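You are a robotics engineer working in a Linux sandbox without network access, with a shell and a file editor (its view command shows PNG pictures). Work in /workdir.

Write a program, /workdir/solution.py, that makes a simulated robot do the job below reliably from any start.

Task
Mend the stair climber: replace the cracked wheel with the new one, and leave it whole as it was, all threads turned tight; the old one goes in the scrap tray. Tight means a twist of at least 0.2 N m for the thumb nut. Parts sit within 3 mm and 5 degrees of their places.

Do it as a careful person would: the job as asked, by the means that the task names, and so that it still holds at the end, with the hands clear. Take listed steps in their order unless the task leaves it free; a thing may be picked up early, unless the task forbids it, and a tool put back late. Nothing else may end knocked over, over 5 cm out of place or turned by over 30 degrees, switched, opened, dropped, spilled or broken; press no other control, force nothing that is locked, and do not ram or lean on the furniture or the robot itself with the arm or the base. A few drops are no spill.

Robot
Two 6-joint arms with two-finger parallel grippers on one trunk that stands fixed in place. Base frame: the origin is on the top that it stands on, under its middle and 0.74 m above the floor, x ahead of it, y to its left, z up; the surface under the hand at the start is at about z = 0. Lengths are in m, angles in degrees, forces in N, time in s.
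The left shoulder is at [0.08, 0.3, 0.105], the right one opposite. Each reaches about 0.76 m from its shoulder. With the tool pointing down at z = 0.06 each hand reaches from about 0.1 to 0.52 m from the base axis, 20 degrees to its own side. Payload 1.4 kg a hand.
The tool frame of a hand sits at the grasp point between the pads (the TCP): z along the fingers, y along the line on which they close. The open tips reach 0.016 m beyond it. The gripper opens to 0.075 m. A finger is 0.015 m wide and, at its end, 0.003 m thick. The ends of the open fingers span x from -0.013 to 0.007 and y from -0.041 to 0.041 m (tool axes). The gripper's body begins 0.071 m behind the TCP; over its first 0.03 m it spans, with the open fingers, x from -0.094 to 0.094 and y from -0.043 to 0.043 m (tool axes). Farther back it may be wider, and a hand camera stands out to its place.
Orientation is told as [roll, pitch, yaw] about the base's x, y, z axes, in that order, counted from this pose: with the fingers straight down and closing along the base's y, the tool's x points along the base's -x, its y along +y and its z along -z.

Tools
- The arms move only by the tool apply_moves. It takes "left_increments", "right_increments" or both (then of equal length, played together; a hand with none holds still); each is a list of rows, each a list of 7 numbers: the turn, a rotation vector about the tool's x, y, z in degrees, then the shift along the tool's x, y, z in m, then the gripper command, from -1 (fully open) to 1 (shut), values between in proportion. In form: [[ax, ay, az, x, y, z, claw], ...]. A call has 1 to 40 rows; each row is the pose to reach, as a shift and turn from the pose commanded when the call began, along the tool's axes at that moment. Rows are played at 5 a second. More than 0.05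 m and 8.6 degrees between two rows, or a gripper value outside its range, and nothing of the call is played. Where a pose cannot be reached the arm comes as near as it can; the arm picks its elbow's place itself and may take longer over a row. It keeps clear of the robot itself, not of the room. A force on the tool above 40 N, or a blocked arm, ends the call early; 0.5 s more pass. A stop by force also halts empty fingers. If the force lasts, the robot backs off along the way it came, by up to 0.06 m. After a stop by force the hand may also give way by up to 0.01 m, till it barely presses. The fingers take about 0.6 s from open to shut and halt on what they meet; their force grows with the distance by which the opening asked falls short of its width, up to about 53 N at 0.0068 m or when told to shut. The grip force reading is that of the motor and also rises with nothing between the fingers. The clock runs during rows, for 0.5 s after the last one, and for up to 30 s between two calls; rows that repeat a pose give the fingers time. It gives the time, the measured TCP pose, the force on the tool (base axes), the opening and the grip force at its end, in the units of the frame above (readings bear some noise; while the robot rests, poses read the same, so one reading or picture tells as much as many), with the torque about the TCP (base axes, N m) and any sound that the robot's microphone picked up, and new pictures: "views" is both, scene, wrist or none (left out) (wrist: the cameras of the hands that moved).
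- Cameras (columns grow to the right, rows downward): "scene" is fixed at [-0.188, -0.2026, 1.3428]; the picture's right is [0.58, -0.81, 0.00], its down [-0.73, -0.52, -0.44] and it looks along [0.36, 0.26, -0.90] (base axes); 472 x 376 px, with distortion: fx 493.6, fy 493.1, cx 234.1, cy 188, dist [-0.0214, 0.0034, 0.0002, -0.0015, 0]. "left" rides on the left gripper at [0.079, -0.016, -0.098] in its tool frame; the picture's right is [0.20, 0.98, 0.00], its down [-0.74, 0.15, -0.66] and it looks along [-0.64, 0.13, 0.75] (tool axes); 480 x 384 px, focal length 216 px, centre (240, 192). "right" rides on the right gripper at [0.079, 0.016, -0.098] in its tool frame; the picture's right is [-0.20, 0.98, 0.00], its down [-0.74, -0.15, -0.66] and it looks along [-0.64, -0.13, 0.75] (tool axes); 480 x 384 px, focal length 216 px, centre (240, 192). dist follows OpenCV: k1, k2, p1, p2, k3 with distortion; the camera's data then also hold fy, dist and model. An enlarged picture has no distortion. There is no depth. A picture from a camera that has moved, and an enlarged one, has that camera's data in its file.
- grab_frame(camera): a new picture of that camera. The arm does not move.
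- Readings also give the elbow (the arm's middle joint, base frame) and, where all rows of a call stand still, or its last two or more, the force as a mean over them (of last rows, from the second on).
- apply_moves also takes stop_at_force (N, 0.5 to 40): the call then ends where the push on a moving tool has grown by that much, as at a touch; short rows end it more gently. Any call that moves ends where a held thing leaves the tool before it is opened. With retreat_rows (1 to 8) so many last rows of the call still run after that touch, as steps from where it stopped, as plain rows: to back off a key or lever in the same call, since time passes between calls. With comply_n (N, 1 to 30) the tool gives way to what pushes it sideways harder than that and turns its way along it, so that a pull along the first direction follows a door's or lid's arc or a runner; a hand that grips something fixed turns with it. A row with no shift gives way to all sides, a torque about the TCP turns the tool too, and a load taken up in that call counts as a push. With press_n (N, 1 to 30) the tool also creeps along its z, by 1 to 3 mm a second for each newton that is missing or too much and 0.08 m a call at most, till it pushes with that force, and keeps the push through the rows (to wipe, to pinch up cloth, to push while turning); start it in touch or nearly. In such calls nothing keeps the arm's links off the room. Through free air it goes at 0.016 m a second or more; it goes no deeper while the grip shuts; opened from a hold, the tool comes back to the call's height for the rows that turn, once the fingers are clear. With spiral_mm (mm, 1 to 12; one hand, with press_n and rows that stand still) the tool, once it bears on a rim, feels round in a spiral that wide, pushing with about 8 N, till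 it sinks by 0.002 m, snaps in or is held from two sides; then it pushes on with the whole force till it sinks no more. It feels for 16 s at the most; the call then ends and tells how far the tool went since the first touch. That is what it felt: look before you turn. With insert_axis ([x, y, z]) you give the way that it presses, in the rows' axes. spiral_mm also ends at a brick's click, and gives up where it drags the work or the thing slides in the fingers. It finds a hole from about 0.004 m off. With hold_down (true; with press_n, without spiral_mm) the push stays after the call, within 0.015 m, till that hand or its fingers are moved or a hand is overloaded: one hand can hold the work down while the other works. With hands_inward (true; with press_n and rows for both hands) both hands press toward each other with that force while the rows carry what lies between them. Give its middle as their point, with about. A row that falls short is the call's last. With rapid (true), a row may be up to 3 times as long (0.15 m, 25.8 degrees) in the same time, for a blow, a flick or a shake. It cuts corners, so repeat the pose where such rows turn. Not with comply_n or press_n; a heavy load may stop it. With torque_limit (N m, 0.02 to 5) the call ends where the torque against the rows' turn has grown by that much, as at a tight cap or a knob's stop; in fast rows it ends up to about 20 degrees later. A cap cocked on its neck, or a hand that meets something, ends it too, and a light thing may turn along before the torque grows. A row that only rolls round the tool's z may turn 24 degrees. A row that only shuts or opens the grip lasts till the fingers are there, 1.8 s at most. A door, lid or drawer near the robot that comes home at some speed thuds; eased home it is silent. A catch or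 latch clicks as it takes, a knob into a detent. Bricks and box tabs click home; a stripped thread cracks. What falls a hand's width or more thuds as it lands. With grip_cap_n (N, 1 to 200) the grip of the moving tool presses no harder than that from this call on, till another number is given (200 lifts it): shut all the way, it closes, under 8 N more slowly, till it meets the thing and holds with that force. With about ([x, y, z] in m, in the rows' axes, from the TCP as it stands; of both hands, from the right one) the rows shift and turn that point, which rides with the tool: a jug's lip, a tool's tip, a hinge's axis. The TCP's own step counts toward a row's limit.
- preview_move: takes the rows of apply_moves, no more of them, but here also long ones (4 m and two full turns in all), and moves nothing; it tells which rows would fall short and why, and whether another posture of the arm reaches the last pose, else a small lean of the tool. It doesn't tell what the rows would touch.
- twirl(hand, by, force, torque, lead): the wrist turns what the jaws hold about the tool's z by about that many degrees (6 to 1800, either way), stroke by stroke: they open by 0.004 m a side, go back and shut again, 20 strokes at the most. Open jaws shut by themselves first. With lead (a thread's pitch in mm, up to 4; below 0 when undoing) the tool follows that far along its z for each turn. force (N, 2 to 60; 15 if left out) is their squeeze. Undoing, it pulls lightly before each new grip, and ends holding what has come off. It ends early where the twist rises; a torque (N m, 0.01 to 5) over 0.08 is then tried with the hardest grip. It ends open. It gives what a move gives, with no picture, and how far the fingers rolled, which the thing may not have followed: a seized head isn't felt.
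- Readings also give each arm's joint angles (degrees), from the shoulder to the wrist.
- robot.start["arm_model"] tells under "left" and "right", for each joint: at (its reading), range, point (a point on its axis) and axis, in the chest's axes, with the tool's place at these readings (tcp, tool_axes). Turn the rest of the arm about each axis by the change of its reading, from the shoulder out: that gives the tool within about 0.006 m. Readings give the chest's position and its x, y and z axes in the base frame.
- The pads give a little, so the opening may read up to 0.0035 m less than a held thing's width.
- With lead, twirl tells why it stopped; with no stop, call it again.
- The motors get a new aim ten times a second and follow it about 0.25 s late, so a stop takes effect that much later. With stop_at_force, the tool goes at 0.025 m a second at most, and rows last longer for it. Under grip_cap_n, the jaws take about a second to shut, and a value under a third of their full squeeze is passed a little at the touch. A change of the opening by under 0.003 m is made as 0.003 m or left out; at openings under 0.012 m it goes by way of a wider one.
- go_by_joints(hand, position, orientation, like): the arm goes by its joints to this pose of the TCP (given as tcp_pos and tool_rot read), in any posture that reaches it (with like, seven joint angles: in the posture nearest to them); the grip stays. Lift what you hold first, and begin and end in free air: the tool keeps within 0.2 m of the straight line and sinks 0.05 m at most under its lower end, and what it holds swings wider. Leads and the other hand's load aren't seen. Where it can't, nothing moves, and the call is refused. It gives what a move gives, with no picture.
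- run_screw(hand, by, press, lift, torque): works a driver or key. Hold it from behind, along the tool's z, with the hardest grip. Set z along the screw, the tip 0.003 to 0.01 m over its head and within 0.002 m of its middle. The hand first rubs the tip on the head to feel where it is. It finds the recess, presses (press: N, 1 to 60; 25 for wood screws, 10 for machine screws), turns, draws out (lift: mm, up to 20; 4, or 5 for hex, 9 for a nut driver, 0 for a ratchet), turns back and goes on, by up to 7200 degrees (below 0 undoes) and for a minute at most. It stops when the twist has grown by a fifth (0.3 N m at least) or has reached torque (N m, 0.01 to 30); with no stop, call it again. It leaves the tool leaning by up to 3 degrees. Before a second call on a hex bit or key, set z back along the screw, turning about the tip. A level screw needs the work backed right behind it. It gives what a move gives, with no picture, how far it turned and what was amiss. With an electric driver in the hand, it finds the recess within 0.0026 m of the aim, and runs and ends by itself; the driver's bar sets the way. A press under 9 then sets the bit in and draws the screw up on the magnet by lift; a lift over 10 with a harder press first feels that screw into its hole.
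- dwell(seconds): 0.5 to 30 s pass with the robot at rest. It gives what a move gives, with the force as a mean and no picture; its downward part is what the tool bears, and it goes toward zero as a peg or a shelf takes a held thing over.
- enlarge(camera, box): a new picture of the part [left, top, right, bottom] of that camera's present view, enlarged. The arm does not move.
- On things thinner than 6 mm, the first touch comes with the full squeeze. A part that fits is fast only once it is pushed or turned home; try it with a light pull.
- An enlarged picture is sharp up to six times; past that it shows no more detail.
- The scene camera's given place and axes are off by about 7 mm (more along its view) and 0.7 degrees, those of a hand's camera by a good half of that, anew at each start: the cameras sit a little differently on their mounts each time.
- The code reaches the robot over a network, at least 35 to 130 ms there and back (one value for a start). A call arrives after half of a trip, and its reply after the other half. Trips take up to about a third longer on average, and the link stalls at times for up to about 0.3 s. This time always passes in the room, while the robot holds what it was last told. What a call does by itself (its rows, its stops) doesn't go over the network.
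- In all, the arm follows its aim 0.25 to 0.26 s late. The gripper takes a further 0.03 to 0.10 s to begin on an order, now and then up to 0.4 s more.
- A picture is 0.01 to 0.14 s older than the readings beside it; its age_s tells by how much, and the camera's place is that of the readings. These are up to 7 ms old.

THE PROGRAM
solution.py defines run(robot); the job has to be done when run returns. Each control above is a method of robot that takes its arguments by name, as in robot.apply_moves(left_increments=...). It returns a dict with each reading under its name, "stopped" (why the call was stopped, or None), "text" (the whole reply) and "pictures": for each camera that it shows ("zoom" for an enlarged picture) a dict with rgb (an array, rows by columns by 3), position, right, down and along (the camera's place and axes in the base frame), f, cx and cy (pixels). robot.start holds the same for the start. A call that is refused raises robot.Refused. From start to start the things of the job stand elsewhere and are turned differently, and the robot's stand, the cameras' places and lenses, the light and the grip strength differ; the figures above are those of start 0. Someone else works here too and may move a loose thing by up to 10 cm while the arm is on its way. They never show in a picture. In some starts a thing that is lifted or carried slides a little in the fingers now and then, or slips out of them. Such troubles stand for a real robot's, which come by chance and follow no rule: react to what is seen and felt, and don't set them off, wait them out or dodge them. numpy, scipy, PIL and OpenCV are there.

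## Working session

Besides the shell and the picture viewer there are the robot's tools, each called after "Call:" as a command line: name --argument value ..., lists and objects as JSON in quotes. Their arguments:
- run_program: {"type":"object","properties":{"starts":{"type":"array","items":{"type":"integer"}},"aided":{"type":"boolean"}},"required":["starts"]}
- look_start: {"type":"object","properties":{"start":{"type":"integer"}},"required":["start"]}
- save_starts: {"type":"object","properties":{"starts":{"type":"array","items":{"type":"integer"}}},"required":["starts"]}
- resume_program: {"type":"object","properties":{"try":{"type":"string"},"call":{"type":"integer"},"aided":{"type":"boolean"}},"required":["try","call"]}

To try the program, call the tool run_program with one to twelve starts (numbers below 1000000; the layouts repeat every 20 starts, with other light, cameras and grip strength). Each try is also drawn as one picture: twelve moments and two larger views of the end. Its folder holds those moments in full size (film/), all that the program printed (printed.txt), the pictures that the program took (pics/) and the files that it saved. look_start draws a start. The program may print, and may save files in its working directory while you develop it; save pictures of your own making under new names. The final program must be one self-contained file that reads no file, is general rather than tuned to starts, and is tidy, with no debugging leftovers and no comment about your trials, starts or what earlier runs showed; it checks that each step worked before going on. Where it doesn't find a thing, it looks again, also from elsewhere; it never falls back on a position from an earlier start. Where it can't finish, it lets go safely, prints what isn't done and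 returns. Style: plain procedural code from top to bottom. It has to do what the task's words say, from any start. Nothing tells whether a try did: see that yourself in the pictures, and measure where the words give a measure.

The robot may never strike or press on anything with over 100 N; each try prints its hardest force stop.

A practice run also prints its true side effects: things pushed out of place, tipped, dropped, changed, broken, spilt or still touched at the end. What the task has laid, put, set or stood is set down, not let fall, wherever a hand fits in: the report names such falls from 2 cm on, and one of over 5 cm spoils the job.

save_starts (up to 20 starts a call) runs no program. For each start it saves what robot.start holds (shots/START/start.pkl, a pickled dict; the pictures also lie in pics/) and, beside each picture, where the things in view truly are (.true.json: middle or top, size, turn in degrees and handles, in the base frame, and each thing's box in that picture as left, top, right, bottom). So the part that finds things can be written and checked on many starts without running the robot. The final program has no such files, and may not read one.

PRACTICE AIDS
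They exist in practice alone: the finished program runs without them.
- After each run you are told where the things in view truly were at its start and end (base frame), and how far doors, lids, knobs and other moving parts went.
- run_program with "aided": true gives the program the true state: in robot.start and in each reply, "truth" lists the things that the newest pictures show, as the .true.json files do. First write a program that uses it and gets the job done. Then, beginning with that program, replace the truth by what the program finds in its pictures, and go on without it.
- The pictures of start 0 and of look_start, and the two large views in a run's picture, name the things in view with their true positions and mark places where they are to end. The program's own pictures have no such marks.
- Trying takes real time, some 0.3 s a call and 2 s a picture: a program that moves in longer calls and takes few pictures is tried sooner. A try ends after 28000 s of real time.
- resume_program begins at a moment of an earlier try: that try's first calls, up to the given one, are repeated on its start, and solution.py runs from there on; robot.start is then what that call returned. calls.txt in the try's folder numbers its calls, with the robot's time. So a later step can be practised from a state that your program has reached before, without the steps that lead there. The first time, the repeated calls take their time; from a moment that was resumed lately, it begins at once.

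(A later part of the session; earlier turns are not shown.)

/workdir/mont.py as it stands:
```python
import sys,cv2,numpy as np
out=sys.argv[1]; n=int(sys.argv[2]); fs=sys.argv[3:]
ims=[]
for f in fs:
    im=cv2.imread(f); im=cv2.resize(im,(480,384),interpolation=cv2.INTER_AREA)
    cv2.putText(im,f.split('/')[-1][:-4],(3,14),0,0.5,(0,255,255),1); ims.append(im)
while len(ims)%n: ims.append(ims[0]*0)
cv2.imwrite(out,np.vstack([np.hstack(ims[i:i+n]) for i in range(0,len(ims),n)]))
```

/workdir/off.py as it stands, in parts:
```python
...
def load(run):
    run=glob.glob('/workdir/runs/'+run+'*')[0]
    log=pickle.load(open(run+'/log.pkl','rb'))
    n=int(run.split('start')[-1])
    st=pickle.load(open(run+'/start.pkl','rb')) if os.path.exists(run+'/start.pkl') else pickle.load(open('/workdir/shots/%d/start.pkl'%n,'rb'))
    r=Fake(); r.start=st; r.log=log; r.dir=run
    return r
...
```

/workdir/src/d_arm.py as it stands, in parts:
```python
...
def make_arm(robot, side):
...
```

```bash
cd /workdir && cat src/h_nuts.py src/i_job.py src/z_dev.py exp/full.py build.sh
```

```text
# ---------------------------------------------------------------- the thumb nuts
# A nut is turned in strokes of the wrist: to a higher yaw undoes it, to a lower one does it up.

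def grip_point(job, nut):
    """Where the TCP is when the fingers hold the nut on its seat."""
    return (job["climber"] @ nut["seat"])[:3, 3] + UP * KINDS["nut"]["grip"]


def stroke_ends(arm, point):
    """The lowest and the highest yaw that the wrist can give the hand at this point."""
    facing, ends = bearing(arm, point), []
    for side in (-1, 1):
        angles = [angle for angle in range(116, 40, -2)
                  if room(arm, joints_for(arm, hand_down(point + UP * 0.02, facing + side * angle))) > 5]
        if not angles:
            raise Trouble("a nut is out of the arm's reach")
        ends.append(facing + side * angles[0])
    return ends


def swing(arm, axis, yaw, heights, pace=20, centre=False, **options):
    """Rolls the hand to a yaw round an upright axis, aiming the TCP through these heights."""
    T = tool(arm)
    first = roll(arm, T)
    off_axis, count, path = (T[:3, 3] - axis) * [1, 1, 0], int(abs(yaw - first) / pace) + 1, [arm["q"]]
    for share in np.arange(1, count + 1) / count:
        angle = share * (yaw - first)
        point = np.r_[axis[:2], np.interp(share, np.linspace(0, 1, len(heights)), heights)]
        point += carry(level((0, 0, 0), angle), off_axis) * (1 - share * centre)
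        path.append(eased(arm, hand_down(point, first + angle), path[-1]))
    return follow(arm, path[1:], free=centre, rapid=pace > 7, **options)


def swing_back(arm, job, nut, yaw, height):
    """Opens the fingers and rolls them back round the nut, clear over the plate, for a new stroke."""
    goal = hand_down(grip_point(job, nut) + UP * height, yaw)
    swing(arm, goal[:3, 3], yaw, goal[2, 3] + np.array([0.006, 0.006, 0.006, 0.005, 0.001]), centre=True,
          opening=KINDS["nut"]["width"] + FINGER_ROOM)
    align(arm, job)
    if (abs(carry(inverse(goal), tool(arm)[:3, 3])) > [0.0035, 0.005, 0.0035]).any():
        move(arm, raised(tool(arm), 0.018), 0.006, free=False)
        come_round(arm, job, nut, goal)


def come_round(arm, job, nut, goal):
    """Brings the open fingers down round a nut on its stud."""
    travel(arm, job, raised(goal, 0.022), KINDS["nut"]["width"] + FINGER_ROOM)
    if not (see(arm, job, nut) and straddle(arm, job, nut, goal)):
        raise Trouble("the fingers don't get round a nut")


def undo(arm, job, nut):
    """Unscrews a nut, pulling lightly, till it comes away in the fingers."""
    point = grip_point(job, nut)
    low, high = stroke_ends(arm, point)
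    come_round(arm, job, nut, hand_down(point, low))
    nut["seated"], height = False, 0.0
    for _ in range(24):
        z, before = point[2] + height, tool(arm)[2, 3]
        swing(arm, point, high, (z, z + 0.006), opening=0.0)
        if arm["opening"] < KINDS["nut"]["width"] - 0.004:
            raise Trouble("a nut has left its stud")
        if tool(arm)[2, 3] - before > 0.003:
            before = tool(arm)[2, 3]
            move(arm, raised(tool(arm), 0.01), 0.004, free=False)
            if tool(arm)[2, 3] - before > 0.005:
                nut["pose"] = level(tool(arm)[:3, 3] - UP * KINDS["nut"]["grip"], heading(tool(arm)) + 15)
                hold(arm, nut)
                see_grasp(arm)
                return
        height = min(height + THREAD_PITCH * (high - low) / 360, THREAD_LENGTH)
        swing_back(arm, job, nut, low, height)
    raise Trouble("a nut doesn't come off")


def start_thread(arm, job):
    """Sets the held nut on its stud and turns it till it holds against a light pull."""
    nut = arm["held"]
    point = grip_point(job, nut)
    low, high = stroke_ends(arm, point)
    for _ in range(10):
        if lean(arm["grasp"]) > 4:
            park(arm, job, [arm])
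            take(arm, job, nut)
        goal = line_up(arm, job, STUD_TOP + 0.003 - NUT_SEAT, high, 0.00045)
        z = goal[2, 3] + THREAD_LENGTH
        sink(arm, tool(arm)[2, 3] - z + 0.004)
        align(arm, job)
        if tool(arm)[2, 3] < z + 0.0018:
            swing(arm, point, low, (z - 0.004, z - 0.004), pace=10)
            before = tool(arm)[2, 3]
            move(arm, raised(tool(arm), 0.008), 0.004, free=False)
            if tool(arm)[2, 3] - before < 0.003:
                let_go(arm, "climber")
                return
        move(arm, raised(tool(arm), 0.01), 0.004, free=False)
        see_grasp(arm)
    raise Trouble("a nut doesn't catch its thread")


def twist(arm):
    return arm["reply"][arm["side"] + "_moment"][2]


def wring(arm, point, low, torque):
    """Turns a nut that bears on its seat in small steps. True once the wrist feels this torque."""
    for _ in range(12):
        yaw = roll(arm, tool(arm)) - 8
        if yaw < low:
            break
        swing(arm, point, yaw, [tool(arm)[2, 3]], pace=4)
        if twist(arm) > torque:
            return True
    return False


def tighten(arm, job, nut):
    """Runs a started nut down and turns it tight. False if it binds or stays above its seat."""
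    point = grip_point(job, nut)
    low, high = stroke_ends(arm, point)
    height, friction, tight = THREAD_LENGTH - THREAD_PITCH * (high - low) / 360, [0.05], False
    for _ in range(18):
        swing_back(arm, job, nut, high, height)
        seen = nut_height(arm, job, nut, height)
        height = max(0.0, height if seen is None else seen)
        stroke = THREAD_PITCH * (high - low) / 360
        brisk = seen is not None and height > stroke + 0.0003
        heights = point[2] + np.array([height, max(0.0, height - stroke)])
        if swing(arm, point, low, heights, pace=20 if brisk else 6, opening=0.0, torque_limit=0.3):
            tight = wring(arm, point, low, TIGHT + min(np.median(friction), 0.2))
            if tight:
                break
        else:
            friction.append(twist(arm))
            height = heights[1] - point[2]
    relax(arm)
    grip(arm, KINDS["nut"]["width"] + FINGER_ROOM)
    align(arm, job)
    seen = nut_height(arm, job, nut, 0.0)
    move(arm, raised(tool(arm), 0.025), 0.008, free=False)
    nut["seated"] = tight and (height if seen is None else seen) < 0.0008
    return nut["seated"]


def screw_on(arm, job, nut):
    for _ in range(3):
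        with_part(arm, job, nut, lambda: start_thread(arm, job))
        if tighten(arm, job, nut):
            return
    raise Trouble("a nut doesn't go tight on its seat")
# ---------------------------------------------------------------- the job

def make_part(name, kind, seat=None, place="climber"):
    return {"name": name, "kind": kind, "seat": seat, "place": place, "seated": True, "pose": None, "spot": None}


def make_job(robot):
    job = {"robot": robot, "arms": [make_arm(robot, side) for side in ("left", "right")],
           "scene": make_view(robot.start["pictures"]["scene"]), "blocked": [], "cracked": None,
           "wheels": [make_part("wheel", "wheel", pose(axle + UP * WHEEL_SEAT)) for axle in AXLES],
           "nuts": [make_part("nut", "nut", pose(axle + UP * NUT_SEAT)) for axle in AXLES],
           "plate": make_part("plate", "plate", pose(UP * PLATE_SEAT)),
           "spare": make_part("new wheel", "wheel", place="bench"),
           "tray": make_part("scrap tray", "tray", place="bench")}
    job["parts"] = job["wheels"] + job["nuts"] + [job["plate"], job["spare"], job["tray"]]
    return job


def wake(arm):
    """Lifts the hand off its rest and calibrates its camera, against another background if need be."""
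    start = tool(arm)
    for angle in (0, 35, -35, 70):
        move(arm, spun(raised(start, 0.03), angle))
        if calibrate_camera(arm):
            return
    raise Trouble("the camera doesn't see the fingers")


def retire(arm, job):
    """Takes the hand back to where it began, clear of everything."""
    move(arm, raised(tool(arm), 0.02), 0.01, free=False)
    travel(arm, job, raised(forward(arm, arm["rest"] + arm["offset"])[0], 0.03))


def survey(job):
    """Finds the climber and measures it with the nearer hand. Returns that arm."""
    stars = find_stars(job["scene"], (0.3, 0.0), 0.45, PLATE_SEAT)
    if not stars:
        raise Trouble("the climber can't be seen")
    sighted = stars[0][:3, 3] * [1, 1, 0]
    job["climber"] = level(sighted, heading(stars[0]))
    arm = min(job["arms"], key=lambda arm: distance(sighted, arm["points"][0]))
    wake(arm)
    for back, angle in ((0.02, 0), (0.03, 45), (0.03, -45), (0.05, 0), (0.0, 90)):
        facing = bearing(arm, sighted) + angle
        travel(arm, job, hand_down(job["climber"][:3, 3] - back * toward(facing) + UP * 0.15, facing))
        if survey_climber(arm, job):
            break
    else:
        raise Trouble("the climber's cracked wheel can't be made out")
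    # The scene camera is off by much the same for everything on the bench.
    job["scene"]["camera"] = pose(job["climber"][:3, 3] - sighted) @ job["scene"]["camera"]
    job["spare"]["seat"] = job["cracked"]["seat"]
    return arm


def survey_bench(arm, job):
    """Finds the new wheel, the tray, and bare spots for the parts that come off."""
    views, centre = [scene_view(job), job["scene"], hand_view(arm)], job["climber"][:2, 3]
    job["grid"] = ground_grid(centre, 0.36, 0.01)
    job["bare"] = np.any([bare_bench(view, job["grid"])[0] for view in views], axis=0)
    for thing, half in ((job["spare"], 0.35), (job["tray"], 0.55)):
        seen = [T for view in views[:2] for T in sightings(view, job, thing, centre, half)]
        thing["pose"] = seen[0] if seen else None
    for part in [job["plate"]] + job["nuts"]:
        part["spot"] = choose_spot([arm], job, part)


def call_in(arm, job):
    """Readies the second arm and sets its offsets by the climber."""
    wake(arm)
    for angle in (0, 30, -30):
        travel(arm, job, viewpoint(arm, job["climber"][:3, 3], 0.15, angle))
        seen = recognise_climber(hand_view(arm, around(job["climber"], 0.13, 0.02, 0.07)), job)
        if seen is not None:
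            arm["offset"] = offsets_for(arm, job["climber"], seen)
            return


def mend(job):
    arm = survey(job)
    survey_bench(arm, job)
    for nut in job["nuts"]:
        with_part(arm, job, nut, lambda: park(arm, job, [arm]))
    with_part(arm, job, job["plate"], lambda: park(arm, job, [arm]))
    with_part(arm, job, job["cracked"], lambda: scrap(arm, job))
    with_part(arm, job, job["spare"], lambda: put_on(arm, job))
    with_part(arm, job, job["plate"], lambda: put_on(arm, job))
    for nut in job["nuts"]:
        screw_on(arm, job, nut)
    retire(arm, job)
    if job["cracked"]["place"] != "tray":
        arm = min(job["arms"], key=lambda arm: distance(job["tray"]["pose"][:3, 3], arm["points"][0]))
        if not arm["calibrated"]:
            call_in(arm, job)
        with_part(arm, job, job["cracked"], lambda: scrap(arm, job))
        retire(arm, job)


def stand_down(arm, job):
    """Sets down what the hand holds and takes the hand away."""
    try:
        if arm["held"]:
            park(arm, job, [arm])
        grip(arm, max(arm["opening"], KINDS["plate"]["width"] + FINGER_ROOM))
        retire(arm, job)
    except (Trouble, Slipped, job["robot"].Refused) as trouble:
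        print("The", arm["side"], "hand couldn't be taken away:", trouble)


def not_done(job):
    checks = [(job["cracked"] is not None and job["cracked"]["place"] == "tray", "the cracked wheel isn't in the tray"),
              (job["spare"]["place"] == "climber", "the new wheel isn't on"),
              (job["plate"]["place"] == "climber", "the plate isn't back on"),
              (all(nut["seated"] for nut in job["nuts"]), "not all nuts are tight")]
    return [text for done, text in checks if not done]


def run(robot):
    job = make_job(robot)
    try:
        mend(job)
    except (Trouble, Slipped, robot.Refused) as trouble:
        print("Stopped:", trouble)
        for arm in job["arms"]:
            if arm["calibrated"]:
                stand_down(arm, job)
    print("Not done: " + "; ".join(not_done(job)) if not_done(job) else "The stair climber is mended.")
# ================================================================ development only
import time as _time, pickle as _pickle, os as _os
np.set_printoptions(precision=2, suppress=True, linewidth=200)
_N = [0]
_LOG = []
_T0 = _time.time()
_TRUTH = [None]
class Spy:
    def __init__(s, robot):
        s._r = robot; s.start = robot.start; s.Refused = robot.Refused; _pickle.dump(dict(robot.start), open("start.pkl", "wb"))
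    def __getattr__(s, name):
        def call(**k):
            r = getattr(s._r, name)(**k)
            _N[0] += 1
            if r.get("truth"): _TRUTH[0] = r["truth"]
            _LOG.append((name, k, {a: b for a, b in r.items() if a != "pictures"}))
            if r.get("stopped") or name in ("twirl",) or "reach" in r["text"]:
                print("   [%d %s] %s" % (_N[0], name, " | ".join(l for l in r["text"].split("\n") if not l.startswith(("left_", "right_", "chest", "time_s")))[:600]))
            return r
        return call
def say(*a): print("[%d t%.0f]" % (_N[0], _time.time() - _T0), *a)
def show(arm, tag=""):
    r, s = arm["reply"], arm["side"]; T = tool(arm)
    say(tag, "tool", T[:3, 3] * 1000, "yaw %.1f lean %.1f" % (heading(T), lean(T)), "w %.1f" % (arm["opening"] * 1000), "F", r[s + "_force"], "M", r[s + "_moment"], "g", r[s + "_grasp_force"], "aim-q", arm["aim"] - arm["q"], "t", r["time_s"])
def truth(name):
    return [(t["centre"], t["yaw"], t["tilt"]) for t in (_TRUTH[0] or []) if t["name"] == name and "centre" in t]
_best_fit = best_fit
_K = [0]
_FITS = []
_JOB = [None]
def best_fit(view, shape, guess, spread, span, enough):
    T, support = _best_fit(view, shape, guess, spread, span, enough)
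    views = [view]
    d = difference(T, guess)
    say("      fit %.2f" % support, d[:3] * 1000, np.degrees(d[3:]))
    _FITS.append((_N[0], {k: v for k, v in view.items() if k not in ("rgb", "channels", "open")}, np.packbits(view["open"]), getattr(shape, "__name__", ""), T, support, [(p["name"], p["place"], p["seated"]) for p in _JOB[0]["parts"]] if _JOB[0] else None))
    im = np.clip(views[0]["rgb"], 0, 255).astype(np.uint8)[..., ::-1].copy()
    im[views[0]["open"] == 0] = im[views[0]["open"] == 0] // 2 + np.array([60, 0, 60], np.uint8)
    im = cv2.resize(im, None, fx=2, fy=2, interpolation=cv2.INTER_CUBIC)
    for p in trace(views[0], shape, T)[1]:
        cv2.circle(im, tuple(np.round((p * 2 + 0.5) * 8).astype(int).tolist()), 8, (0, 0, 255), -1, cv2.LINE_AA, 3)
    _K[0] += 1
    cv2.imwrite("fit_%03d_%d.jpg" % (_N[0], _K[0]), im, [cv2.IMWRITE_JPEG_QUALITY, 85])
    return T, support
def dump(): _pickle.dump(_LOG, open("log.pkl", "wb")); _pickle.dump(_FITS, open("fits.pkl", "wb"))
def checkpoint(tag, **state):
    """Call right after a move; resume at the printed call."""
    import copy
    def strip(o):
        if isinstance(o, dict): return {k: strip(v) for k, v in o.items() if k not in ("robot",)}
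        return o
    robots = []
    def walk(o, seen):
        if isinstance(o, dict) and id(o) not in seen:
            seen.add(id(o))
            if "robot" in o: robots.append((o, o["robot"])); o["robot"] = None
            for v in o.values(): walk(v, seen)
        elif isinstance(o, list):
            for v in o: walk(v, seen)
    walk(state, set())
    _pickle.dump((_N[0], state), open("ck_%s.pkl" % tag, "wb"))
    for o, r in robots: o["robot"] = r
    say("CHECKPOINT", tag, "call", _N[0])
def restore(path, robot):
    n, state = _pickle.load(open(path, "rb")); _N[0] = n
    def walk(o, seen):
        if isinstance(o, dict) and id(o) not in seen:
            seen.add(id(o))
            if "robot" in o: o["robot"] = robot
            for v in o.values(): walk(v, seen)
        elif isinstance(o, list):
            for v in o: walk(v, seen)
    walk(state, set())
    return state
def _wrap(name):
    f = globals()[name]
    def g(*a, **k):
        arm = a[0] if a and isinstance(a[0], dict) and "side" in a[0] else None
        tag = name + " " + " ".join(x["name"] for x in a if isinstance(x, dict) and "name" in x)
        if name in _BEFORE: say(">>", tag)
        r = f(*a, **k)
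        if name in _AFTER and arm is not None:
            extra = "" if r is None or isinstance(r, np.ndarray) and r.ndim == 2 else str(np.round(r * 1000, 2) if isinstance(r, float) else r)
            if name == "see_grasp": extra += " g %s tilt %s" % (arm["grasp"][:3, 3] * 1000, np.degrees(np.arcsin(arm["grasp"][:2, 2])))
            if name == "align": extra += " off %s" % arm["offset"]
            T = tool(arm); rep = arm["reply"]; sd = arm["side"]
            say(" ", tag, extra, "| tcp", T[:3, 3] * 1000, "yaw %.1f lean %.1f w %.1f" % (heading(T), lean(T), arm["opening"] * 1000), "F", rep[sd + "_force"], "Mz", rep[sd + "_moment"][2], moved() if name in _TRUE else "")
        return r
    globals()[name] = g
_PREV = {}
def moved():
    out = []
    now = {(t["name"], tuple(t["centre"]), t["yaw"], t["tilt"]) for t in (_TRUTH[0] or []) if "centre" in t and t["name"] not in ("leaflet", "stock carton")}
    if not _PREV: _PREV.update({k: 1 for k in now}); return ""
    for k in now:
        if k not in _PREV: out.append(k); _PREV[k] = 1
    return "TRUE %s" % out if out else ""
_BEFORE = {"take", "park", "undo", "put_on", "start_thread", "line_up", "set_down", "search", "tighten", "scrap", "call_in", "retire", "stand_down"}
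_AFTER = {"travel", "align", "see", "see_grasp", "straddle", "close_on", "lower", "let_go", "settle", "spot_is_bare", "swing", "nut_height", "line_up", "wring", "tighten", "in_reach_"}
_TRUE = {"see", "see_grasp", "lower", "let_go", "swing", "line_up", "travel"}
for _n in _BEFORE | _AFTER:
    if _n in globals(): _wrap(_n)
_run, _make_job = run, make_job
def make_job(robot):
    _JOB[0] = _make_job(robot); return _JOB[0]
_with_part = with_part
def with_part(arm, job, part, step):
    if _LOG[-1][0] == "apply_moves": checkpoint("%d" % _N[0], job=job, arm=arm)
    return _with_part(arm, job, part, step)
def run(robot):
    try: _run(Spy(robot))
    finally: dump()
#!/bin/bash
# usage: build.sh [experiment.py]  (dev build)
cd /workdir
python3 - "$@" <<'P'
import sys,glob
parts=sorted(glob.glob('src/[a-y]_*.py'))
if sys.argv[1:]!=['final']: parts+=['src/z_dev.py']+sys.argv[1:]
open('solution.py','w').write('\n\n'.join(open(p).read().rstrip('\n')+'\n' for p in parts))
P
python3 -m py_compile solution.py
```

```bash
cd /workdir && ls runs | tail -20 && cat off.py ed.py && grep -n "" runs/020_start0/printed.txt | tail -60 | cut -c1-260
```

```text
010_start4
011_start4
012_start4
013_start0
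013_start13
013_start4
014_start0
014_start4
015_start0
015_start4
016_start4
017_start4
018_start4
019_start4
020_start0
020_start1
020_start11
020_start13
020_start6
020_start8
"""offline helpers"""
import glob, pickle, json, cv2, numpy as np, os
for p in sorted(glob.glob('/workdir/src/[a-y]_*.py')): exec(open(p).read())
np.set_printoptions(precision=2, suppress=True, linewidth=200)
def pic(path):
    d=json.load(open(path[:-4]+'.json')); d['rgb']=cv2.imread(path)[...,::-1].copy(); return d
class Fake: pass
def load(run):
    run=glob.glob('/workdir/runs/'+run+'*')[0]
    log=pickle.load(open(run+'/log.pkl','rb'))
    n=int(run.split('start')[-1])
    st=pickle.load(open(run+'/start.pkl','rb')) if os.path.exists(run+'/start.pkl') else pickle.load(open('/workdir/shots/%d/start.pkl'%n,'rb'))
    r=Fake(); r.start=st; r.log=log; r.dir=run
    return r
def at_call(r,arm,n):
    """arm state and picture at call n"""
    for name,k,rep in r.log[:n]:
        if arm['side']+'_tcp_pos' in rep: last=rep
    read(arm,last)
    k=sum(name in('enlarge','grab_frame') for name,_,_ in r.log[:n])
    return pic([f for f in sorted(glob.glob(r.dir+'/pics/*.png'),key=lambda f:int(os.path.basename(f).split('_')[0])) if not os.path.basename(f).startswith('000')][k-1])
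def draw(view,shape,T,name,k=2):
    im=np.clip(view['rgb'],0,255).astype(np.uint8)[...,::-1].copy()
    im[view['open']==0]=im[view['open']==0]//2+np.array([60,0,60],np.uint8)
    im=cv2.resize(im,None,fx=k,fy=k,interpolation=cv2.INTER_CUBIC)
    for p in trace(view,shape,T)[1]: cv2.circle(im,tuple(np.round((p*k+(k-1)/2)*8).astype(int).tolist()),10,(0,0,255),-1,cv2.LINE_AA,3)
    cv2.imwrite(name,im)
def aims(r,side,upto=None):
    """commanded joints and readings after each move"""
    arm=make_arm(r,side); T=forward(arm,arm['q'])[0]; out=[]
    for n,(name,k,rep) in enumerate(r.log[:upto],1):
        if name=='apply_moves' and side+'_increments' in k:
            row=np.array(k[side+'_increments'][-1]); T=T@pose(row[3:6],turn(np.radians(row[:3]))); read(arm,rep)
            if rep['stopped']: T=forward(arm,arm['q'])[0]
            out.append((n,solve(arm,T,arm['q']),arm['q'].copy(),rep))
    return out
class Replay:
    def __init__(s,r):
        s.start=r.start; s.log=r.log; s.n=0; s.k=0; s.Refused=Exception
        s.files=[f for f in sorted(glob.glob(r.dir+'/pics/*.png'),key=lambda f:int(os.path.basename(f).split('_')[0])) if not os.path.basename(f).startswith('000')]
    def __getattr__(s,name):
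        def call(**k):
            nm,kk,rep=s.log[s.n]; s.n+=1; assert nm==name,(nm,name,s.n); rep=dict(rep)
            if name in('enlarge','grab_frame'): rep['pictures']={'zoom':pic(s.files[s.k])}; s.k+=1
            return rep
        return call
def fits(run):
    """(call, view, shape name, T, support, parts) of each fit of a run"""
    run=glob.glob('/workdir/runs/'+run+'*')[0]
    log=pickle.load(open(run+'/log.pkl','rb')); F=pickle.load(open(run+'/fits.pkl','rb'))
    files=[f for f in sorted(glob.glob(run+'/pics/*.png'),key=lambda f:int(os.path.basename(f).split('_')[0])) if 'zoom' in os.path.basename(f)]
    calls=[n for n,(name,_,_) in enumerate(log,1) if name=='enlarge']
    first=F[0][0]; base=0
    if first>len(log) or os.path.exists(run+'/resumed'): pass
    base=min(f[0] for f in F)-calls[0] if min(f[0] for f in F)>30 else 0
    assert len(files)==len(calls),(len(files),len(calls))
    for n,meta,op,name,T,s,parts in F:
        def get(n=n,meta=meta,op=op):
            v=make_view(pic(files[calls.index(n-base)]),meta['camera']); v['open']=np.unpackbits(op)[:v['open'].size].reshape(v['open'].shape); return v
        yield n,get,name,T,s,parts
def sub(path,*pairs):
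    s=open(path).read()
    for a,b in pairs:
        if isinstance(a,tuple):
            i=s.index(a[0]); j=s.index(a[1],i) if a[1] else len(s); s=s[:i]+b+s[j:]
        else:
            assert s.count(a)==1,(path,a,s.count(a)); s=s.replace(a,b)
    open(path,'w').write(s)
208:[156 t540]       fit 0.75 [-0.83 -0.96 -0.66] [0.04 0.07 0.16]
209:[156 t540]   align  True off [ 0.29  0.84 -0.32  4.88 -0.94 -0.29] | tcp [315.38 204.27  92.93] yaw -21.0 lean 0.5 w 47.3 F [-1.0, -0.4, 1.0] Mz 0.01 
210:[156 t540]   see plate True | tcp [315.38 204.27  92.93] yaw -21.0 lean 0.5 w 47.3 F [-1.0, -0.4, 1.0] Mz 0.01 
211:[156 t540]   straddle plate True | tcp [315.38 204.27  92.93] yaw -21.0 lean 0.5 w 47.3 F [-1.0, -0.4, 1.0] Mz 0.01 
212:[157 t542]   close_on plate True | tcp [315.48 204.57  92.93] yaw -21.0 lean 0.4 w 28.7 F [0.0, -0.7, 3.7] Mz -0.02 
213:[159 t546]       fit 0.94 [-0.12  0.14  0.13] [-0.06  0.18 -0.32]
214:[159 t546]   see_grasp  True g [ 1.16  0.09 26.79] tilt [-0.57 -0.04] | tcp [314.27 203.98 111.92] yaw -21.3 lean 0.2 w 28.7 F [0.7, -0.4, -2.4] Mz 0.07 TRUE [('star plate', (0.348, 0.21, 0.097), -90.0, 0)]
215:[159 t546] >> park 
216:[160 t552]   travel   | tcp [349.99 411.19  77.87] yaw 20.7 lean 0.5 w 28.7 F [0.3, -0.5, 1.9] Mz -0.06 TRUE [('star plate', (0.374, 0.42, 0.066), -48.0, 1)]
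217:[161 t553]   spot_is_bare  True | tcp [349.99 411.19  77.87] yaw 20.7 lean 0.5 w 28.7 F [0.3, -0.5, 1.9] Mz -0.06 
218:[161 t553] >> set_down 
219:[162 t554]       fit 0.91 [ 0.09  0.06 -0.37] [-0.36  0.18  0.01]
220:[162 t554]   see_grasp  True g [ 1.06  0.12 27.16] tilt [-0.86  0.23] | tcp [349.99 411.19  77.87] yaw 20.7 lean 0.5 w 28.7 F [0.3, -0.5, 1.9] Mz -0.06 
221:[163 t556]   travel   | tcp [348.06 410.18  39.76] yaw 21.0 lean 0.5 w 28.7 F [0.4, -0.2, 1.6] Mz -0.01 TRUE [('star plate', (0.372, 0.42, 0.028), -48.0, 1)]
222:[164 t559]   lower  3.03 | tcp [345.99 412.35  25.2 ] yaw 21.3 lean 0.5 w 28.7 F [3.0, -0.4, 6.6] Mz -0.02 TRUE [('star plate', (0.371, 0.42, 0.014), -48.0, 0)]
223:[165 t561]   lower  6.53 | tcp [346.08 411.94  24.71] yaw 21.5 lean 0.5 w 28.7 F [2.9, -1.3, 8.6] Mz -0.03 
224:[167 t564]   let_go   | tcp [346.71 409.68  25.75] yaw 21.0 lean 0.4 w 46.7 F [-0.6, 0.7, 0.0] Mz 0.0 
225:[168 t565]       fit 0.81 [ 0.37  0.1  -0.21] [ 0.05  0.32 -0.16]
226:[168 t565]   see plate True | tcp [346.71 409.68  25.75] yaw 21.0 lean 0.4 w 46.7 F [-0.6, 0.7, 0.0] Mz 0.0 
227:[169 t567] CHECKPOINT 169 call 169
228:[169 t567] >> take cracked wheel
229:[170 t573]   travel   | tcp [290.08 155.57  94.42] yaw -32.2 lean 0.4 w 40.7 F [-0.8, 0.4, 1.8] Mz 0.03 
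230:[171 t574]       fit 0.94 [-5.12  1.09  0.74] [-0.12  0.01 -0.12]
231:[171 t574]   align  True off [ 0.04  2.01 -1.52  4.95 -0.84 -0.43] | tcp [295.29 154.25  93.58] yaw -32.1 lean 0.3 w 40.7 F [-0.8, 0.4, 1.8] Mz 0.03 
232:[171 t574]   see cracked wheel True | tcp [295.29 154.25  93.58] yaw -32.1 lean 0.3 w 40.7 F [-0.8, 0.4, 1.8] Mz 0.03 
233:[173 t577]       fit 0.90 [-0.15 -0.91  0.55] [ 0.1  -0.04 -0.07]
234:[173 t577]   align  True off [-0.2   1.95 -1.35  4.82 -0.94 -0.6 ] | tcp [289.18 157.22  73.24] yaw -32.1 lean 0.6 w 40.7 F [0.0, -2.1, 5.0] Mz 0.01 
235:[173 t577]   see cracked wheel True | tcp [289.18 157.22  73.24] yaw -32.1 lean 0.6 w 40.7 F [0.0, -2.1, 5.0] Mz 0.01 
236:[178 t588]   settle   | tcp [291.02 156.55  90.93] yaw -31.6 lean 0.3 w 40.7 F [0.8, 0.8, 1.7] Mz -0.02 
237:[180 t591]       fit 0.87 [ 0.31  0.58 -0.55] [-0.21  0.12  0.12]
238:[180 t591]   align  True off [ 0.11  1.94 -1.4   4.9  -0.7  -0.39] | tcp [291.85 156.74  73.19] yaw -31.5 lean 0.3 w 40.8 F [0.1, -0.3, 2.6] Mz 0.06 
239:[180 t591]   see cracked wheel True | tcp [291.85 156.74  73.19] yaw -31.5 lean 0.3 w 40.8 F [0.1, -0.3, 2.6] Mz 0.06 
240:[180 t591]   straddle cracked wheel True | tcp [291.85 156.74  73.19] yaw -31.5 lean 0.3 w 40.8 F [0.1, -0.3, 2.6] Mz 0.06 
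241:[181 t592]   close_on cracked wheel True | tcp [291.84 156.63  73.17] yaw -31.7 lean 0.2 w 22.9 F [-0.4, -0.7, 4.8] Mz 0.05 
242:[183 t600]       fit 0.85 [ 0.47  0.1  -0.89] [ 0.12  0.14 -0.  ]
243:[183 t600]   see_grasp  True g [ 0.04  0.34 49.05] tilt [-0.05 -0.09] | tcp [291.64 157.41 130.39] yaw -31.8 lean 0.8 w 22.9 F [-2.3, 1.2, -2.8] Mz -0.01 TRUE [('cracked wheel', (0.308, 0.163, 0.102), -91.0, 1)]
244:[183 t600] >> scrap 
245:[184 t607]   travel   | tcp [271.68 -54.7  121.39] yaw -59.0 lean 3.9 w 22.9 F [-3.0, 4.6, -4.0] Mz 0.03 TRUE [('cracked wheel', (0.298, -0.049, 0.094), -118.0, 4)]
246:[185 t608]       fit 1.00 [ 2.39 -8.45 -6.96] [0.1  0.47 3.94]
247:[185 t608]   see scrap tray True | tcp [271.68 -54.7  121.39] yaw -59.0 lean 3.9 w 22.9 F [-3.0, 4.6, -4.0] Mz 0.03 
248:[185 t608] >> set_down 
249:[186 t609]       fit 0.77 [-0.06  0.13  0.09] [ 0.17 -0.02  0.01]
250:[186 t609]   see_grasp  True g [ 0.17  0.36 48.95] tilt [-0.18 -0.2 ] | tcp [271.68 -54.7  121.39] yaw -59.0 lean 3.9 w 22.9 F [-3.0, 4.6, -4.0] Mz 0.03 
251:   [187 apply_moves] left joints allow a turn about the tool's z of: [0.0, -30.0] | stops so far: 1, the hardest at 40 N | stopped in row 24 (left hand): the force on the tool passed its limit at 40 N (the readings are from after the stop); the commanded p
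252:Stopped: the hand ran into something
253:[187 t620] >> stand_down 
254:[187 t620] >> park 
255:[188 t630]   travel   | tcp [180.1  -14.49  97.98] yaw -67.4 lean 1.2 w 22.9 F [0.4, -1.7, 0.2] Mz 0.03 TRUE [('cracked wheel', (0.205, -0.005, 0.068), -126.0, 1), ('scrap tray', (0.342, -0.134, 0.018), -90.0, 0)]
256:[189 t631]   spot_is_bare  True | tcp [180.1  -14.49  97.98] yaw -67.4 lean 1.2 w 22.9 F [0.4, -1.7, 0.2] Mz 0.03 
257:[189 t631] >> set_down 
258:[190 t632]       fit 0.85 [-0.02 -0.01  0.01] [-0.06  0.06  0.  ]
259:[190 t632]   see_grasp  True g [ 0.17  0.33 48.94] tilt [-0.15 -0.12] | tcp [180.1  -14.49  97.98] yaw -67.4 lean 1.2 w 22.9 F [0.4, -1.7, 0.2] Mz 0.03 TRUE [('cracked wheel', (0.206, -0.005, 0.068), -126.0, 1)]
260:[191 t635]   travel   | tcp [182.88 -15.49  67.37] yaw -68.4 lean 0.6 w 22.9 F [1.2, -0.5, 1.5] Mz -0.05 TRUE [('cracked wheel', (0.209, -0.006, 0.038), -127.0, 0)]
261:[192 t639]   lower  5.89 | tcp [184.26 -13.45  49.83] yaw -68.2 lean 0.8 w 22.9 F [-1.0, -0.5, 1.7] Mz 0.0 TRUE [('cracked wheel', (0.209, -0.005, 0.021), -127.0, 0)]
262:[194 t642]   let_go   | tcp [183.1  -14.23  50.93] yaw -68.3 lean 0.8 w 40.9 F [1.0, -2.3, -0.1] Mz -0.03 TRUE [('cracked wheel', (0.209, -0.005, 0.02), -127.0, 0)]
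263:[195 t642]       fit 0.89 [-0.42 -0.22 -0.61] [-0.25  0.02  0.  ]
264:[195 t642]   see cracked wheel True | tcp [183.1  -14.23  50.93] yaw -68.3 lean 0.8 w 40.9 F [1.0, -2.3, -0.1] Mz -0.03 
265:[197 t645] >> retire 
266:[199 t650]   travel   | tcp [384.22 292.75 136.71] yaw -0.2 lean 5.1 w 46.9 F [-4.9, -0.6, -1.2] Mz -0.03 
267:Not done: the cracked wheel isn't in the tray; the new wheel isn't on; the plate isn't back on; not all nuts are tight
```

```bash
cd /workdir && grep -n "" runs/020_start1/printed.txt | grep -v "fit " | tail -40 | cut -c1-520
```

```text
266:[208 t628]   see new wheel True | tcp [ 200.71 -236.85   57.21] yaw 24.8 lean 0.0 w 40.6 F [-0.1, 0.5, 1.2] Mz 0.02 
267:[208 t628]   straddle new wheel False | tcp [ 200.71 -236.85   57.21] yaw 24.8 lean 0.0 w 40.6 F [-0.1, 0.5, 1.2] Mz 0.02 
268:[209 t629]   travel   | tcp [ 198.65 -237.97   72.07] yaw 24.8 lean 0.2 w 40.6 F [0.3, 1.0, 0.8] Mz -0.02 
270:[210 t630]   see new wheel True | tcp [ 198.65 -237.97   72.07] yaw 24.8 lean 0.2 w 40.6 F [0.3, 1.0, 0.8] Mz -0.02 
271:   [211 apply_moves] right hand out of reach, approached as far as the arm can: row 7 (row 7: the arm would meet the robot's body; short by 0.006 m and 0.0 degrees) | right joints allow a turn about the tool's z of: [130.0, 0.0]
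273:[212 t632]   see new wheel True | tcp [ 199.   -237.35   58.8 ] yaw 24.9 lean 0.2 w 40.6 F [0.7, -0.3, 1.6] Mz -0.01 
274:[215 t637]   settle   | tcp [ 199.76 -235.97   65.43] yaw 24.6 lean 0.3 w 40.6 F [0.4, -1.0, 1.2] Mz 0.01 
275:   [216 apply_moves] right hand out of reach, approached as far as the arm can: row 4 (row 4: the arm would meet the robot's body; short by 0.003 m and 0.0 degrees) | right joints allow a turn about the tool's z of: [130.0, 0.0]
277:[217 t639]   see new wheel True | tcp [ 199.67 -235.45   53.22] yaw 24.4 lean 0.1 w 40.6 F [0.6, -1.3, 0.5] Mz 0.02 
278:[222 t648]   settle   | tcp [ 200.02 -235.17   64.71] yaw 25.1 lean 0.3 w 40.6 F [-0.1, -2.0, 1.9] Mz 0.04 
279:   [223 apply_moves] right hand out of reach, approached as far as the arm can: row 4 (row 4: the arm would meet the robot's body; short by 0.004 m and 0.0 degrees) | right joints allow a turn about the tool's z of: [130.0, 0.0]
281:[224 t649]   see new wheel True | tcp [ 199.78 -236.05   53.62] yaw 24.3 lean 0.1 w 40.6 F [0.1, 0.9, 0.5] Mz 0.01 
282:[224 t649]   straddle new wheel False | tcp [ 199.78 -236.05   53.62] yaw 24.3 lean 0.1 w 40.6 F [0.1, 0.9, 0.5] Mz 0.01 
283:[225 t651]   travel   | tcp [ 199.52 -235.88   69.6 ] yaw 24.6 lean 0.1 w 40.6 F [-0.5, 0.3, 1.5] Mz 0.0 
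285:[226 t652]   see new wheel True | tcp [ 199.52 -235.88   69.6 ] yaw 24.6 lean 0.1 w 40.6 F [-0.5, 0.3, 1.5] Mz 0.0 
286:   [227 apply_moves] right hand out of reach, approached as far as the arm can: row 6 (row 6: the arm would meet the robot's body; short by 0.006 m and 0.0 degrees) | right joints allow a turn about the tool's z of: [130.0, 0.0]
288:[228 t654]   see new wheel True | tcp [ 198.75 -235.95   54.8 ] yaw 24.8 lean 0.2 w 40.6 F [-0.3, -0.8, 0.8] Mz 0.04 
289:[231 t660]   settle   | tcp [ 199.82 -235.47   63.7 ] yaw 24.7 lean 0.2 w 40.6 F [0.5, -1.3, 1.1] Mz 0.01 
290:   [232 apply_moves] right hand out of reach, approached as far as the arm can: row 5 (row 5: the arm would meet the robot's body; short by 0.006 m and 0.0 degrees) | right joints allow a turn about the tool's z of: [130.0, 0.0]
292:[233 t662]   see new wheel True | tcp [ 199.89 -235.65   52.64] yaw 24.4 lean 0.1 w 40.6 F [0.2, 0.2, 1.7] Mz 0.03 
293:[238 t672]   settle   | tcp [ 201.42 -237.76   65.02] yaw 24.2 lean 0.3 w 40.6 F [0.9, -1.5, 1.3] Mz 0.03 
294:   [239 apply_moves] right hand out of reach, approached as far as the arm can: row 5 (row 5: the arm would meet the robot's body; short by 0.005 m and 0.0 degrees) | right joints allow a turn about the tool's z of: [130.0, 0.0]
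296:[240 t674]   see new wheel True | tcp [ 200.11 -236.04   51.24] yaw 24.3 lean 0.1 w 40.6 F [1.3, -1.4, 1.6] Mz 0.01 
297:[240 t674]   straddle new wheel False | tcp [ 200.11 -236.04   51.24] yaw 24.3 lean 0.1 w 40.6 F [1.3, -1.4, 1.6] Mz 0.01 
298:[241 t675]   travel   | tcp [ 199.12 -236.18   69.2 ] yaw 24.6 lean 0.2 w 40.6 F [0.3, 0.2, 1.1] Mz -0.05 
300:[242 t676]   see new wheel True | tcp [ 199.12 -236.18   69.2 ] yaw 24.6 lean 0.2 w 40.6 F [0.3, 0.2, 1.1] Mz -0.05 
301:   [243 apply_moves] right hand out of reach, approached as far as the arm can: row 5 (row 5: the arm would meet the robot's body; short by 0.003 m and 0.0 degrees) | right joints allow a turn about the tool's z of: [130.0, 0.0]
303:[244 t678]   see new wheel True | tcp [ 199.07 -235.95   55.22] yaw 24.6 lean 0.2 w 40.6 F [1.0, -1.5, 0.9] Mz -0.01 
304:[249 t687]   settle   | tcp [ 199.01 -235.27   63.61] yaw 25.1 lean 0.0 w 40.6 F [0.7, -1.7, 1.7] Mz 0.03 
305:   [250 apply_moves] right hand out of reach, approached as far as the arm can: row 4 (row 4: the arm would meet the robot's body; short by 0.005 m and 0.0 degrees) | right joints allow a turn about the tool's z of: [130.0, 0.0]
307:[251 t689]   see new wheel True | tcp [ 199.56 -235.35   54.03] yaw 25.0 lean 0.1 w 40.6 F [0.1, 0.7, 1.0] Mz 0.02 
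308:[256 t697]   settle   | tcp [ 200.84 -235.07   64.73] yaw 24.8 lean 0.2 w 40.6 F [0.2, -1.2, 1.6] Mz 0.03 
309:   [257 apply_moves] right hand out of reach, approached as far as the arm can: row 4 (row 4: the arm would meet the robot's body; short by 0.005 m and 0.0 degrees) | right joints allow a turn about the tool's z of: [130.0, 0.0]
311:[258 t699]   see new wheel True | tcp [ 200.08 -235.75   55.43] yaw 24.8 lean 0.2 w 40.6 F [1.4, 0.0, 1.6] Mz 0.0 
312:[258 t699]   straddle new wheel False | tcp [ 200.08 -235.75   55.43] yaw 24.8 lean 0.2 w 40.6 F [1.4, 0.0, 1.6] Mz 0.0 
313:Stopped: the new wheel can't be gripped
314:[258 t699] >> stand_down 
315:[259 t699] >> retire 
316:[261 t703]   travel   | tcp [ 400.23 -287.02  163.93] yaw 0.0 lean 4.5 w 46.7 F [-3.8, 0.3, -3.1] Mz 0.05 
317:Not done: the new wheel isn't on; the plate isn't back on; not all nuts are tight
```

```bash
cd /workdir && cat > t.py <<'E'
from off import *
r=load('020_start0')
arm=make_arm(r,'left')
for n in (184,187,188):
    name,k,rep=r.log[n-1]
    print(n,name,rep['text'])
    if n==187:
        print(np.array(k['left_increments']).round(3))
print(r.start['arm_model']['right'])
print(r.start['text'][-1500:])
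E
python3 t.py; ls runs/020_start0 runs/020_start0/film | grep -v fit_
```

```text
184 apply_moves time_s: 401.4
left_tcp_pos: [0.282, -0.0669, 0.128]
left_tool_rot: [0.4, -9.3, -58.5]
left_force: [-3.0, 4.6, -4.0]
left_mean force: [-3.02, 5.22, -4.28]
left_moment: [-0.22, -0.14, 0.03]
left_width: 0.0229
left_grasp_force: 53.1
left_joint angles: [59.0, 40.1, 0.0, 48.7, 82.0, 90.5, 0.5]
left_elbow: [0.1579, 0.1369, 0.3071]
right_tcp_pos: [0.3989, -0.2942, 0.1243]
right_tool_rot: [0.8, 0.5, -0.3]
right_force: [0.2, 0.2, 0.3]
right_mean force: [-0.02, -0.21, 0.24]
right_moment: [0.02, 0.03, 0.0]
right_width: 0.075
right_grasp_force: 0.1
right_joint angles: [0.5, 25.5, 0.0, 73.6, 81.4, 89.2, 0.8]
right_elbow: [0.1941, -0.299, 0.3429]
left joints allow a turn about the tool's z of: [120.0, -120.0]
chest position: [0.0002, -0.0001, 0.105]
chest axes: [[1.0, 0.0, 0.0], [0.0, 1.0, 0.0], [0.0, 0.0, 1.0]]
187 apply_moves time_s: 408.2
left_tcp_pos: [0.3458, -0.1762, 0.0742]
left_tool_rot: [-16.1, -2.1, 30.6]
left_force: [3.3, -4.4, 1.0]
left_mean force: [-4.4, 6.64, -1.37]
left_moment: [0.04, -0.01, -0.01]
left_width: 0.0229
left_grasp_force: 52.5
left_joint angles: [54.7, 59.2, 0.0, 29.3, 75.3, 90.7, 84.9]
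left_elbow: [0.2031, 0.099, 0.2399]
right_tcp_pos: [0.3989, -0.2942, 0.1243]
right_tool_rot: [0.8, 0.5, -0.3]
right_force: [0.7, -0.4, -0.2]
right_mean force: [-0.01, 0.39, -0.31]
right_moment: [0.0, 0.01, 0.05]
right_width: 0.075
right_grasp_force: 0.1
right_joint angles: [0.5, 25.5, 0.0, 73.6, 81.4, 89.2, 0.8]
right_elbow: [0.1941, -0.299, 0.3429]
left joints allow a turn about the tool's z of: [0.0, -30.0]
chest position: [0.0002, -0.0001, 0.105]
chest axes: [[1.0, 0.0, 0.0], [0.0, 1.0, 0.0], [0.0, 0.0, 1.0]]
stops so far: 1, the hardest at 40 N
stopped in row 24 (left hand): the force on the tool passed its limit at 40 N (the readings are from after the stop); the commanded pose is now the measured one
[[ -0.29  -1.37  -4.27  -0.01   0.     0.     1.  ]
 [ -0.5   -2.75  -8.54  -0.02   0.     0.01   1.  ]
 [ -0.42  -3.52 -15.41  -0.03   0.     0.01   1.  ]
 [  0.46  -5.1  -18.83  -0.03   0.     0.     1.  ]
 [  1.42  -6.65 -22.23  -0.04  -0.    -0.     1.  ]
 [  1.38  -4.93 -29.09  -0.04  -0.     0.01   1.  ]
 [  2.27  -7.07 -35.93  -0.05  -0.     0.01   1.  ]
 [  3.41  -8.87 -42.75  -0.06  -0.    -0.     1.  ]
 [  3.4   -7.21 -49.62  -0.06  -0.     0.01   1.  ]
 [  3.88  -7.03 -56.46  -0.07  -0.     0.01   1.  ]
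 [  4.38  -6.87 -63.31  -0.08  -0.     0.01   1.  ]
 [  4.91  -6.73 -70.15  -0.08  -0.     0.01   1.  ]
 [  6.72  -8.44 -76.92  -0.09  -0.    -0.     1.  ]
 [  7.75  -8.66 -83.73  -0.1   -0.    -0.     1.  ]
 [  7.87  -9.53 -89.88  -0.11  -0.01   0.     1.  ]
 [  5.7   -7.21 -89.98  -0.1   -0.01   0.02   1.  ]
 [  6.57  -8.63 -89.62  -0.1    0.     0.02   1.  ]
 [  4.57  -6.12 -90.02  -0.1   -0.01   0.04   1.  ]
 [  3.31  -4.89 -90.04  -0.1   -0.01   0.04   1.  ]
 [  4.33  -6.18 -88.91  -0.1   -0.01   0.04   1.  ]
 [  4.33  -6.18 -88.91  -0.1   -0.01   0.05   1.  ]
 [  0.92  -2.57 -90.05  -0.1   -0.01   0.07   1.  ]
 [  0.92  -2.57 -90.05  -0.1   -0.01   0.07   1.  ]
 [  0.92  -2.57 -90.05  -0.1   -0.01   0.07   1.  ]]
188 apply_moves time_s: 414.3
left_tcp_pos: [0.1878, -0.0274, 0.1006]
left_tool_rot: [-0.4, -4.8, -66.9]
left_force: [0.4, -1.7, 0.2]
left_mean force: [0.92, -1.78, 0.15]
left_moment: [0.01, 0.05, 0.03]
left_width: 0.0229
left_grasp_force: 52.9
left_joint angles: [68.4, 23.0, 0.0, 81.8, 70.5, 89.7, 1.5]
left_elbow: [0.1051, 0.1861, 0.348]
right_tcp_pos: [0.3989, -0.2942, 0.1243]
right_tool_rot: [0.8, 0.5, -0.3]
right_force: [-1.0, 0.0, -0.2]
right_mean force: [-0.05, -0.21, -0.04]
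right_moment: [-0.02, 0.01, 0.02]
right_width: 0.075
right_grasp_force: 0.1
right_joint angles: [0.5, 25.5, 0.0, 73.6, 81.4, 89.2, 0.8]
right_elbow: [0.1941, -0.299, 0.3429]
left joints allow a turn about the tool's z of: [120.0, -120.0]
chest position: [0.0002, -0.0001, 0.105]
chest axes: [[1.0, 0.0, 0.0], [0.0, 1.0, 0.0], [0.0, 0.0, 1.0]]
stops so far: 1, the hardest at 40 N
{'at': [0.49, 25.48, 0.0, 73.56, 81.47, 89.23, 0.81], 'range': [[-148.0, 173.0], [-88.0, 118.0], [0.0, 0.0], [2.0, 175.0], [-88.0, 88.0], [2.0, 178.0], [-118.0, 118.0]], 'point': [[0.06, -0.3, -0.0409], [0.08, -0.2998, 0.0], [0.08, -0.2998, 0.0], [0.1936, -0.2988, 0.2384], [0.4449, -0.2967, 0.2591], [0.4838, -0.2964, 0.1848], [0.444, -0.2963, 0.1498]], 'axis': [[0.0, 0.0, 1.0], [-0.0085, 1.0, 0.0], [0.0, 0.0, 0.0], [-0.0085, 1.0, 0.0], [-0.0085, 1.0, 0.0], [-0.9999, -0.0085, 0.0088], [-0.0089, 0.0133, -0.9999]], 'slides': [False, False, False, False, False, False, False], 'tcp': [0.3988, -0.2943, 0.0192], 'tool_axes': [[-0.9999, 0.0056, 0.009], [0.0058, 0.9999, 0.0133], [-0.0089, 0.0133, -0.9999]]}
time_s: 0.0
left_tcp_pos: [0.3972, 0.2933, 0.1073]
left_tool_rot: [-0.8, 0.3, 0.2]
left_force: [0.2, -0.5, 0.0]
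left_moment: [-0.01, -0.01, 0.0]
left_width: 0.075
left_grasp_force: 0.0
left_joint angles: [0.6, 24.7, 0.0, 78.5, 77.1, 89.2, 0.9]
left_elbow: [0.1899, 0.2989, 0.345]
right_tcp_pos: [0.3988, -0.2944, 0.1242]
right_tool_rot: [0.8, 0.5, -0.3]
right_force: [-0.4, -0.8, 0.6]
right_moment: [0.01, 0.04, -0.02]
right_width: 0.075
right_grasp_force: 0.1
right_joint angles: [0.5, 25.5, 0.0, 73.6, 81.5, 89.2, 0.8]
right_elbow: [0.1941, -0.299, 0.3429]
chest position: [0.0002, -0.0001, 0.105]
chest axes: [[1.0, 0.0, 0.0], [0.0, 1.0, 0.0], [0.0, 0.0, 1.0]]
runs/020_start0:
calls.txt
ck_106.pkl
ck_152.pkl
ck_169.pkl
ck_50.pkl
film
film.png
fits.pkl
log.pkl
pics
printed.txt
solution.py
start.pkl

runs/020_start0/film:
00_0s.png
01_20s.png
02_51s.png
03_75s.png
04_106s.png
05_130s.png
06_168s.png
07_203s.png
08_255s.png
09_303s.png
10_377s.png
11_432s.png
```

```bash
cd /workdir && python3 -c "
import json
for t in json.load(open('shots/0/pics/000_scene.true.json')): print(t)
" 2>&1 | cut -c1-220; ls runs/020_start0/fit_18*; python3 mont.py tmp/m.png 2 runs/020_start0/fit_185_*.jpg runs/020_start0/film/11_432s.png
```

```text
time_s
things
runs/020_start0/fit_180_58.jpg
runs/020_start0/fit_183_59.jpg
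runs/020_start0/fit_185_60.jpg
runs/020_start0/fit_186_61.jpg
```

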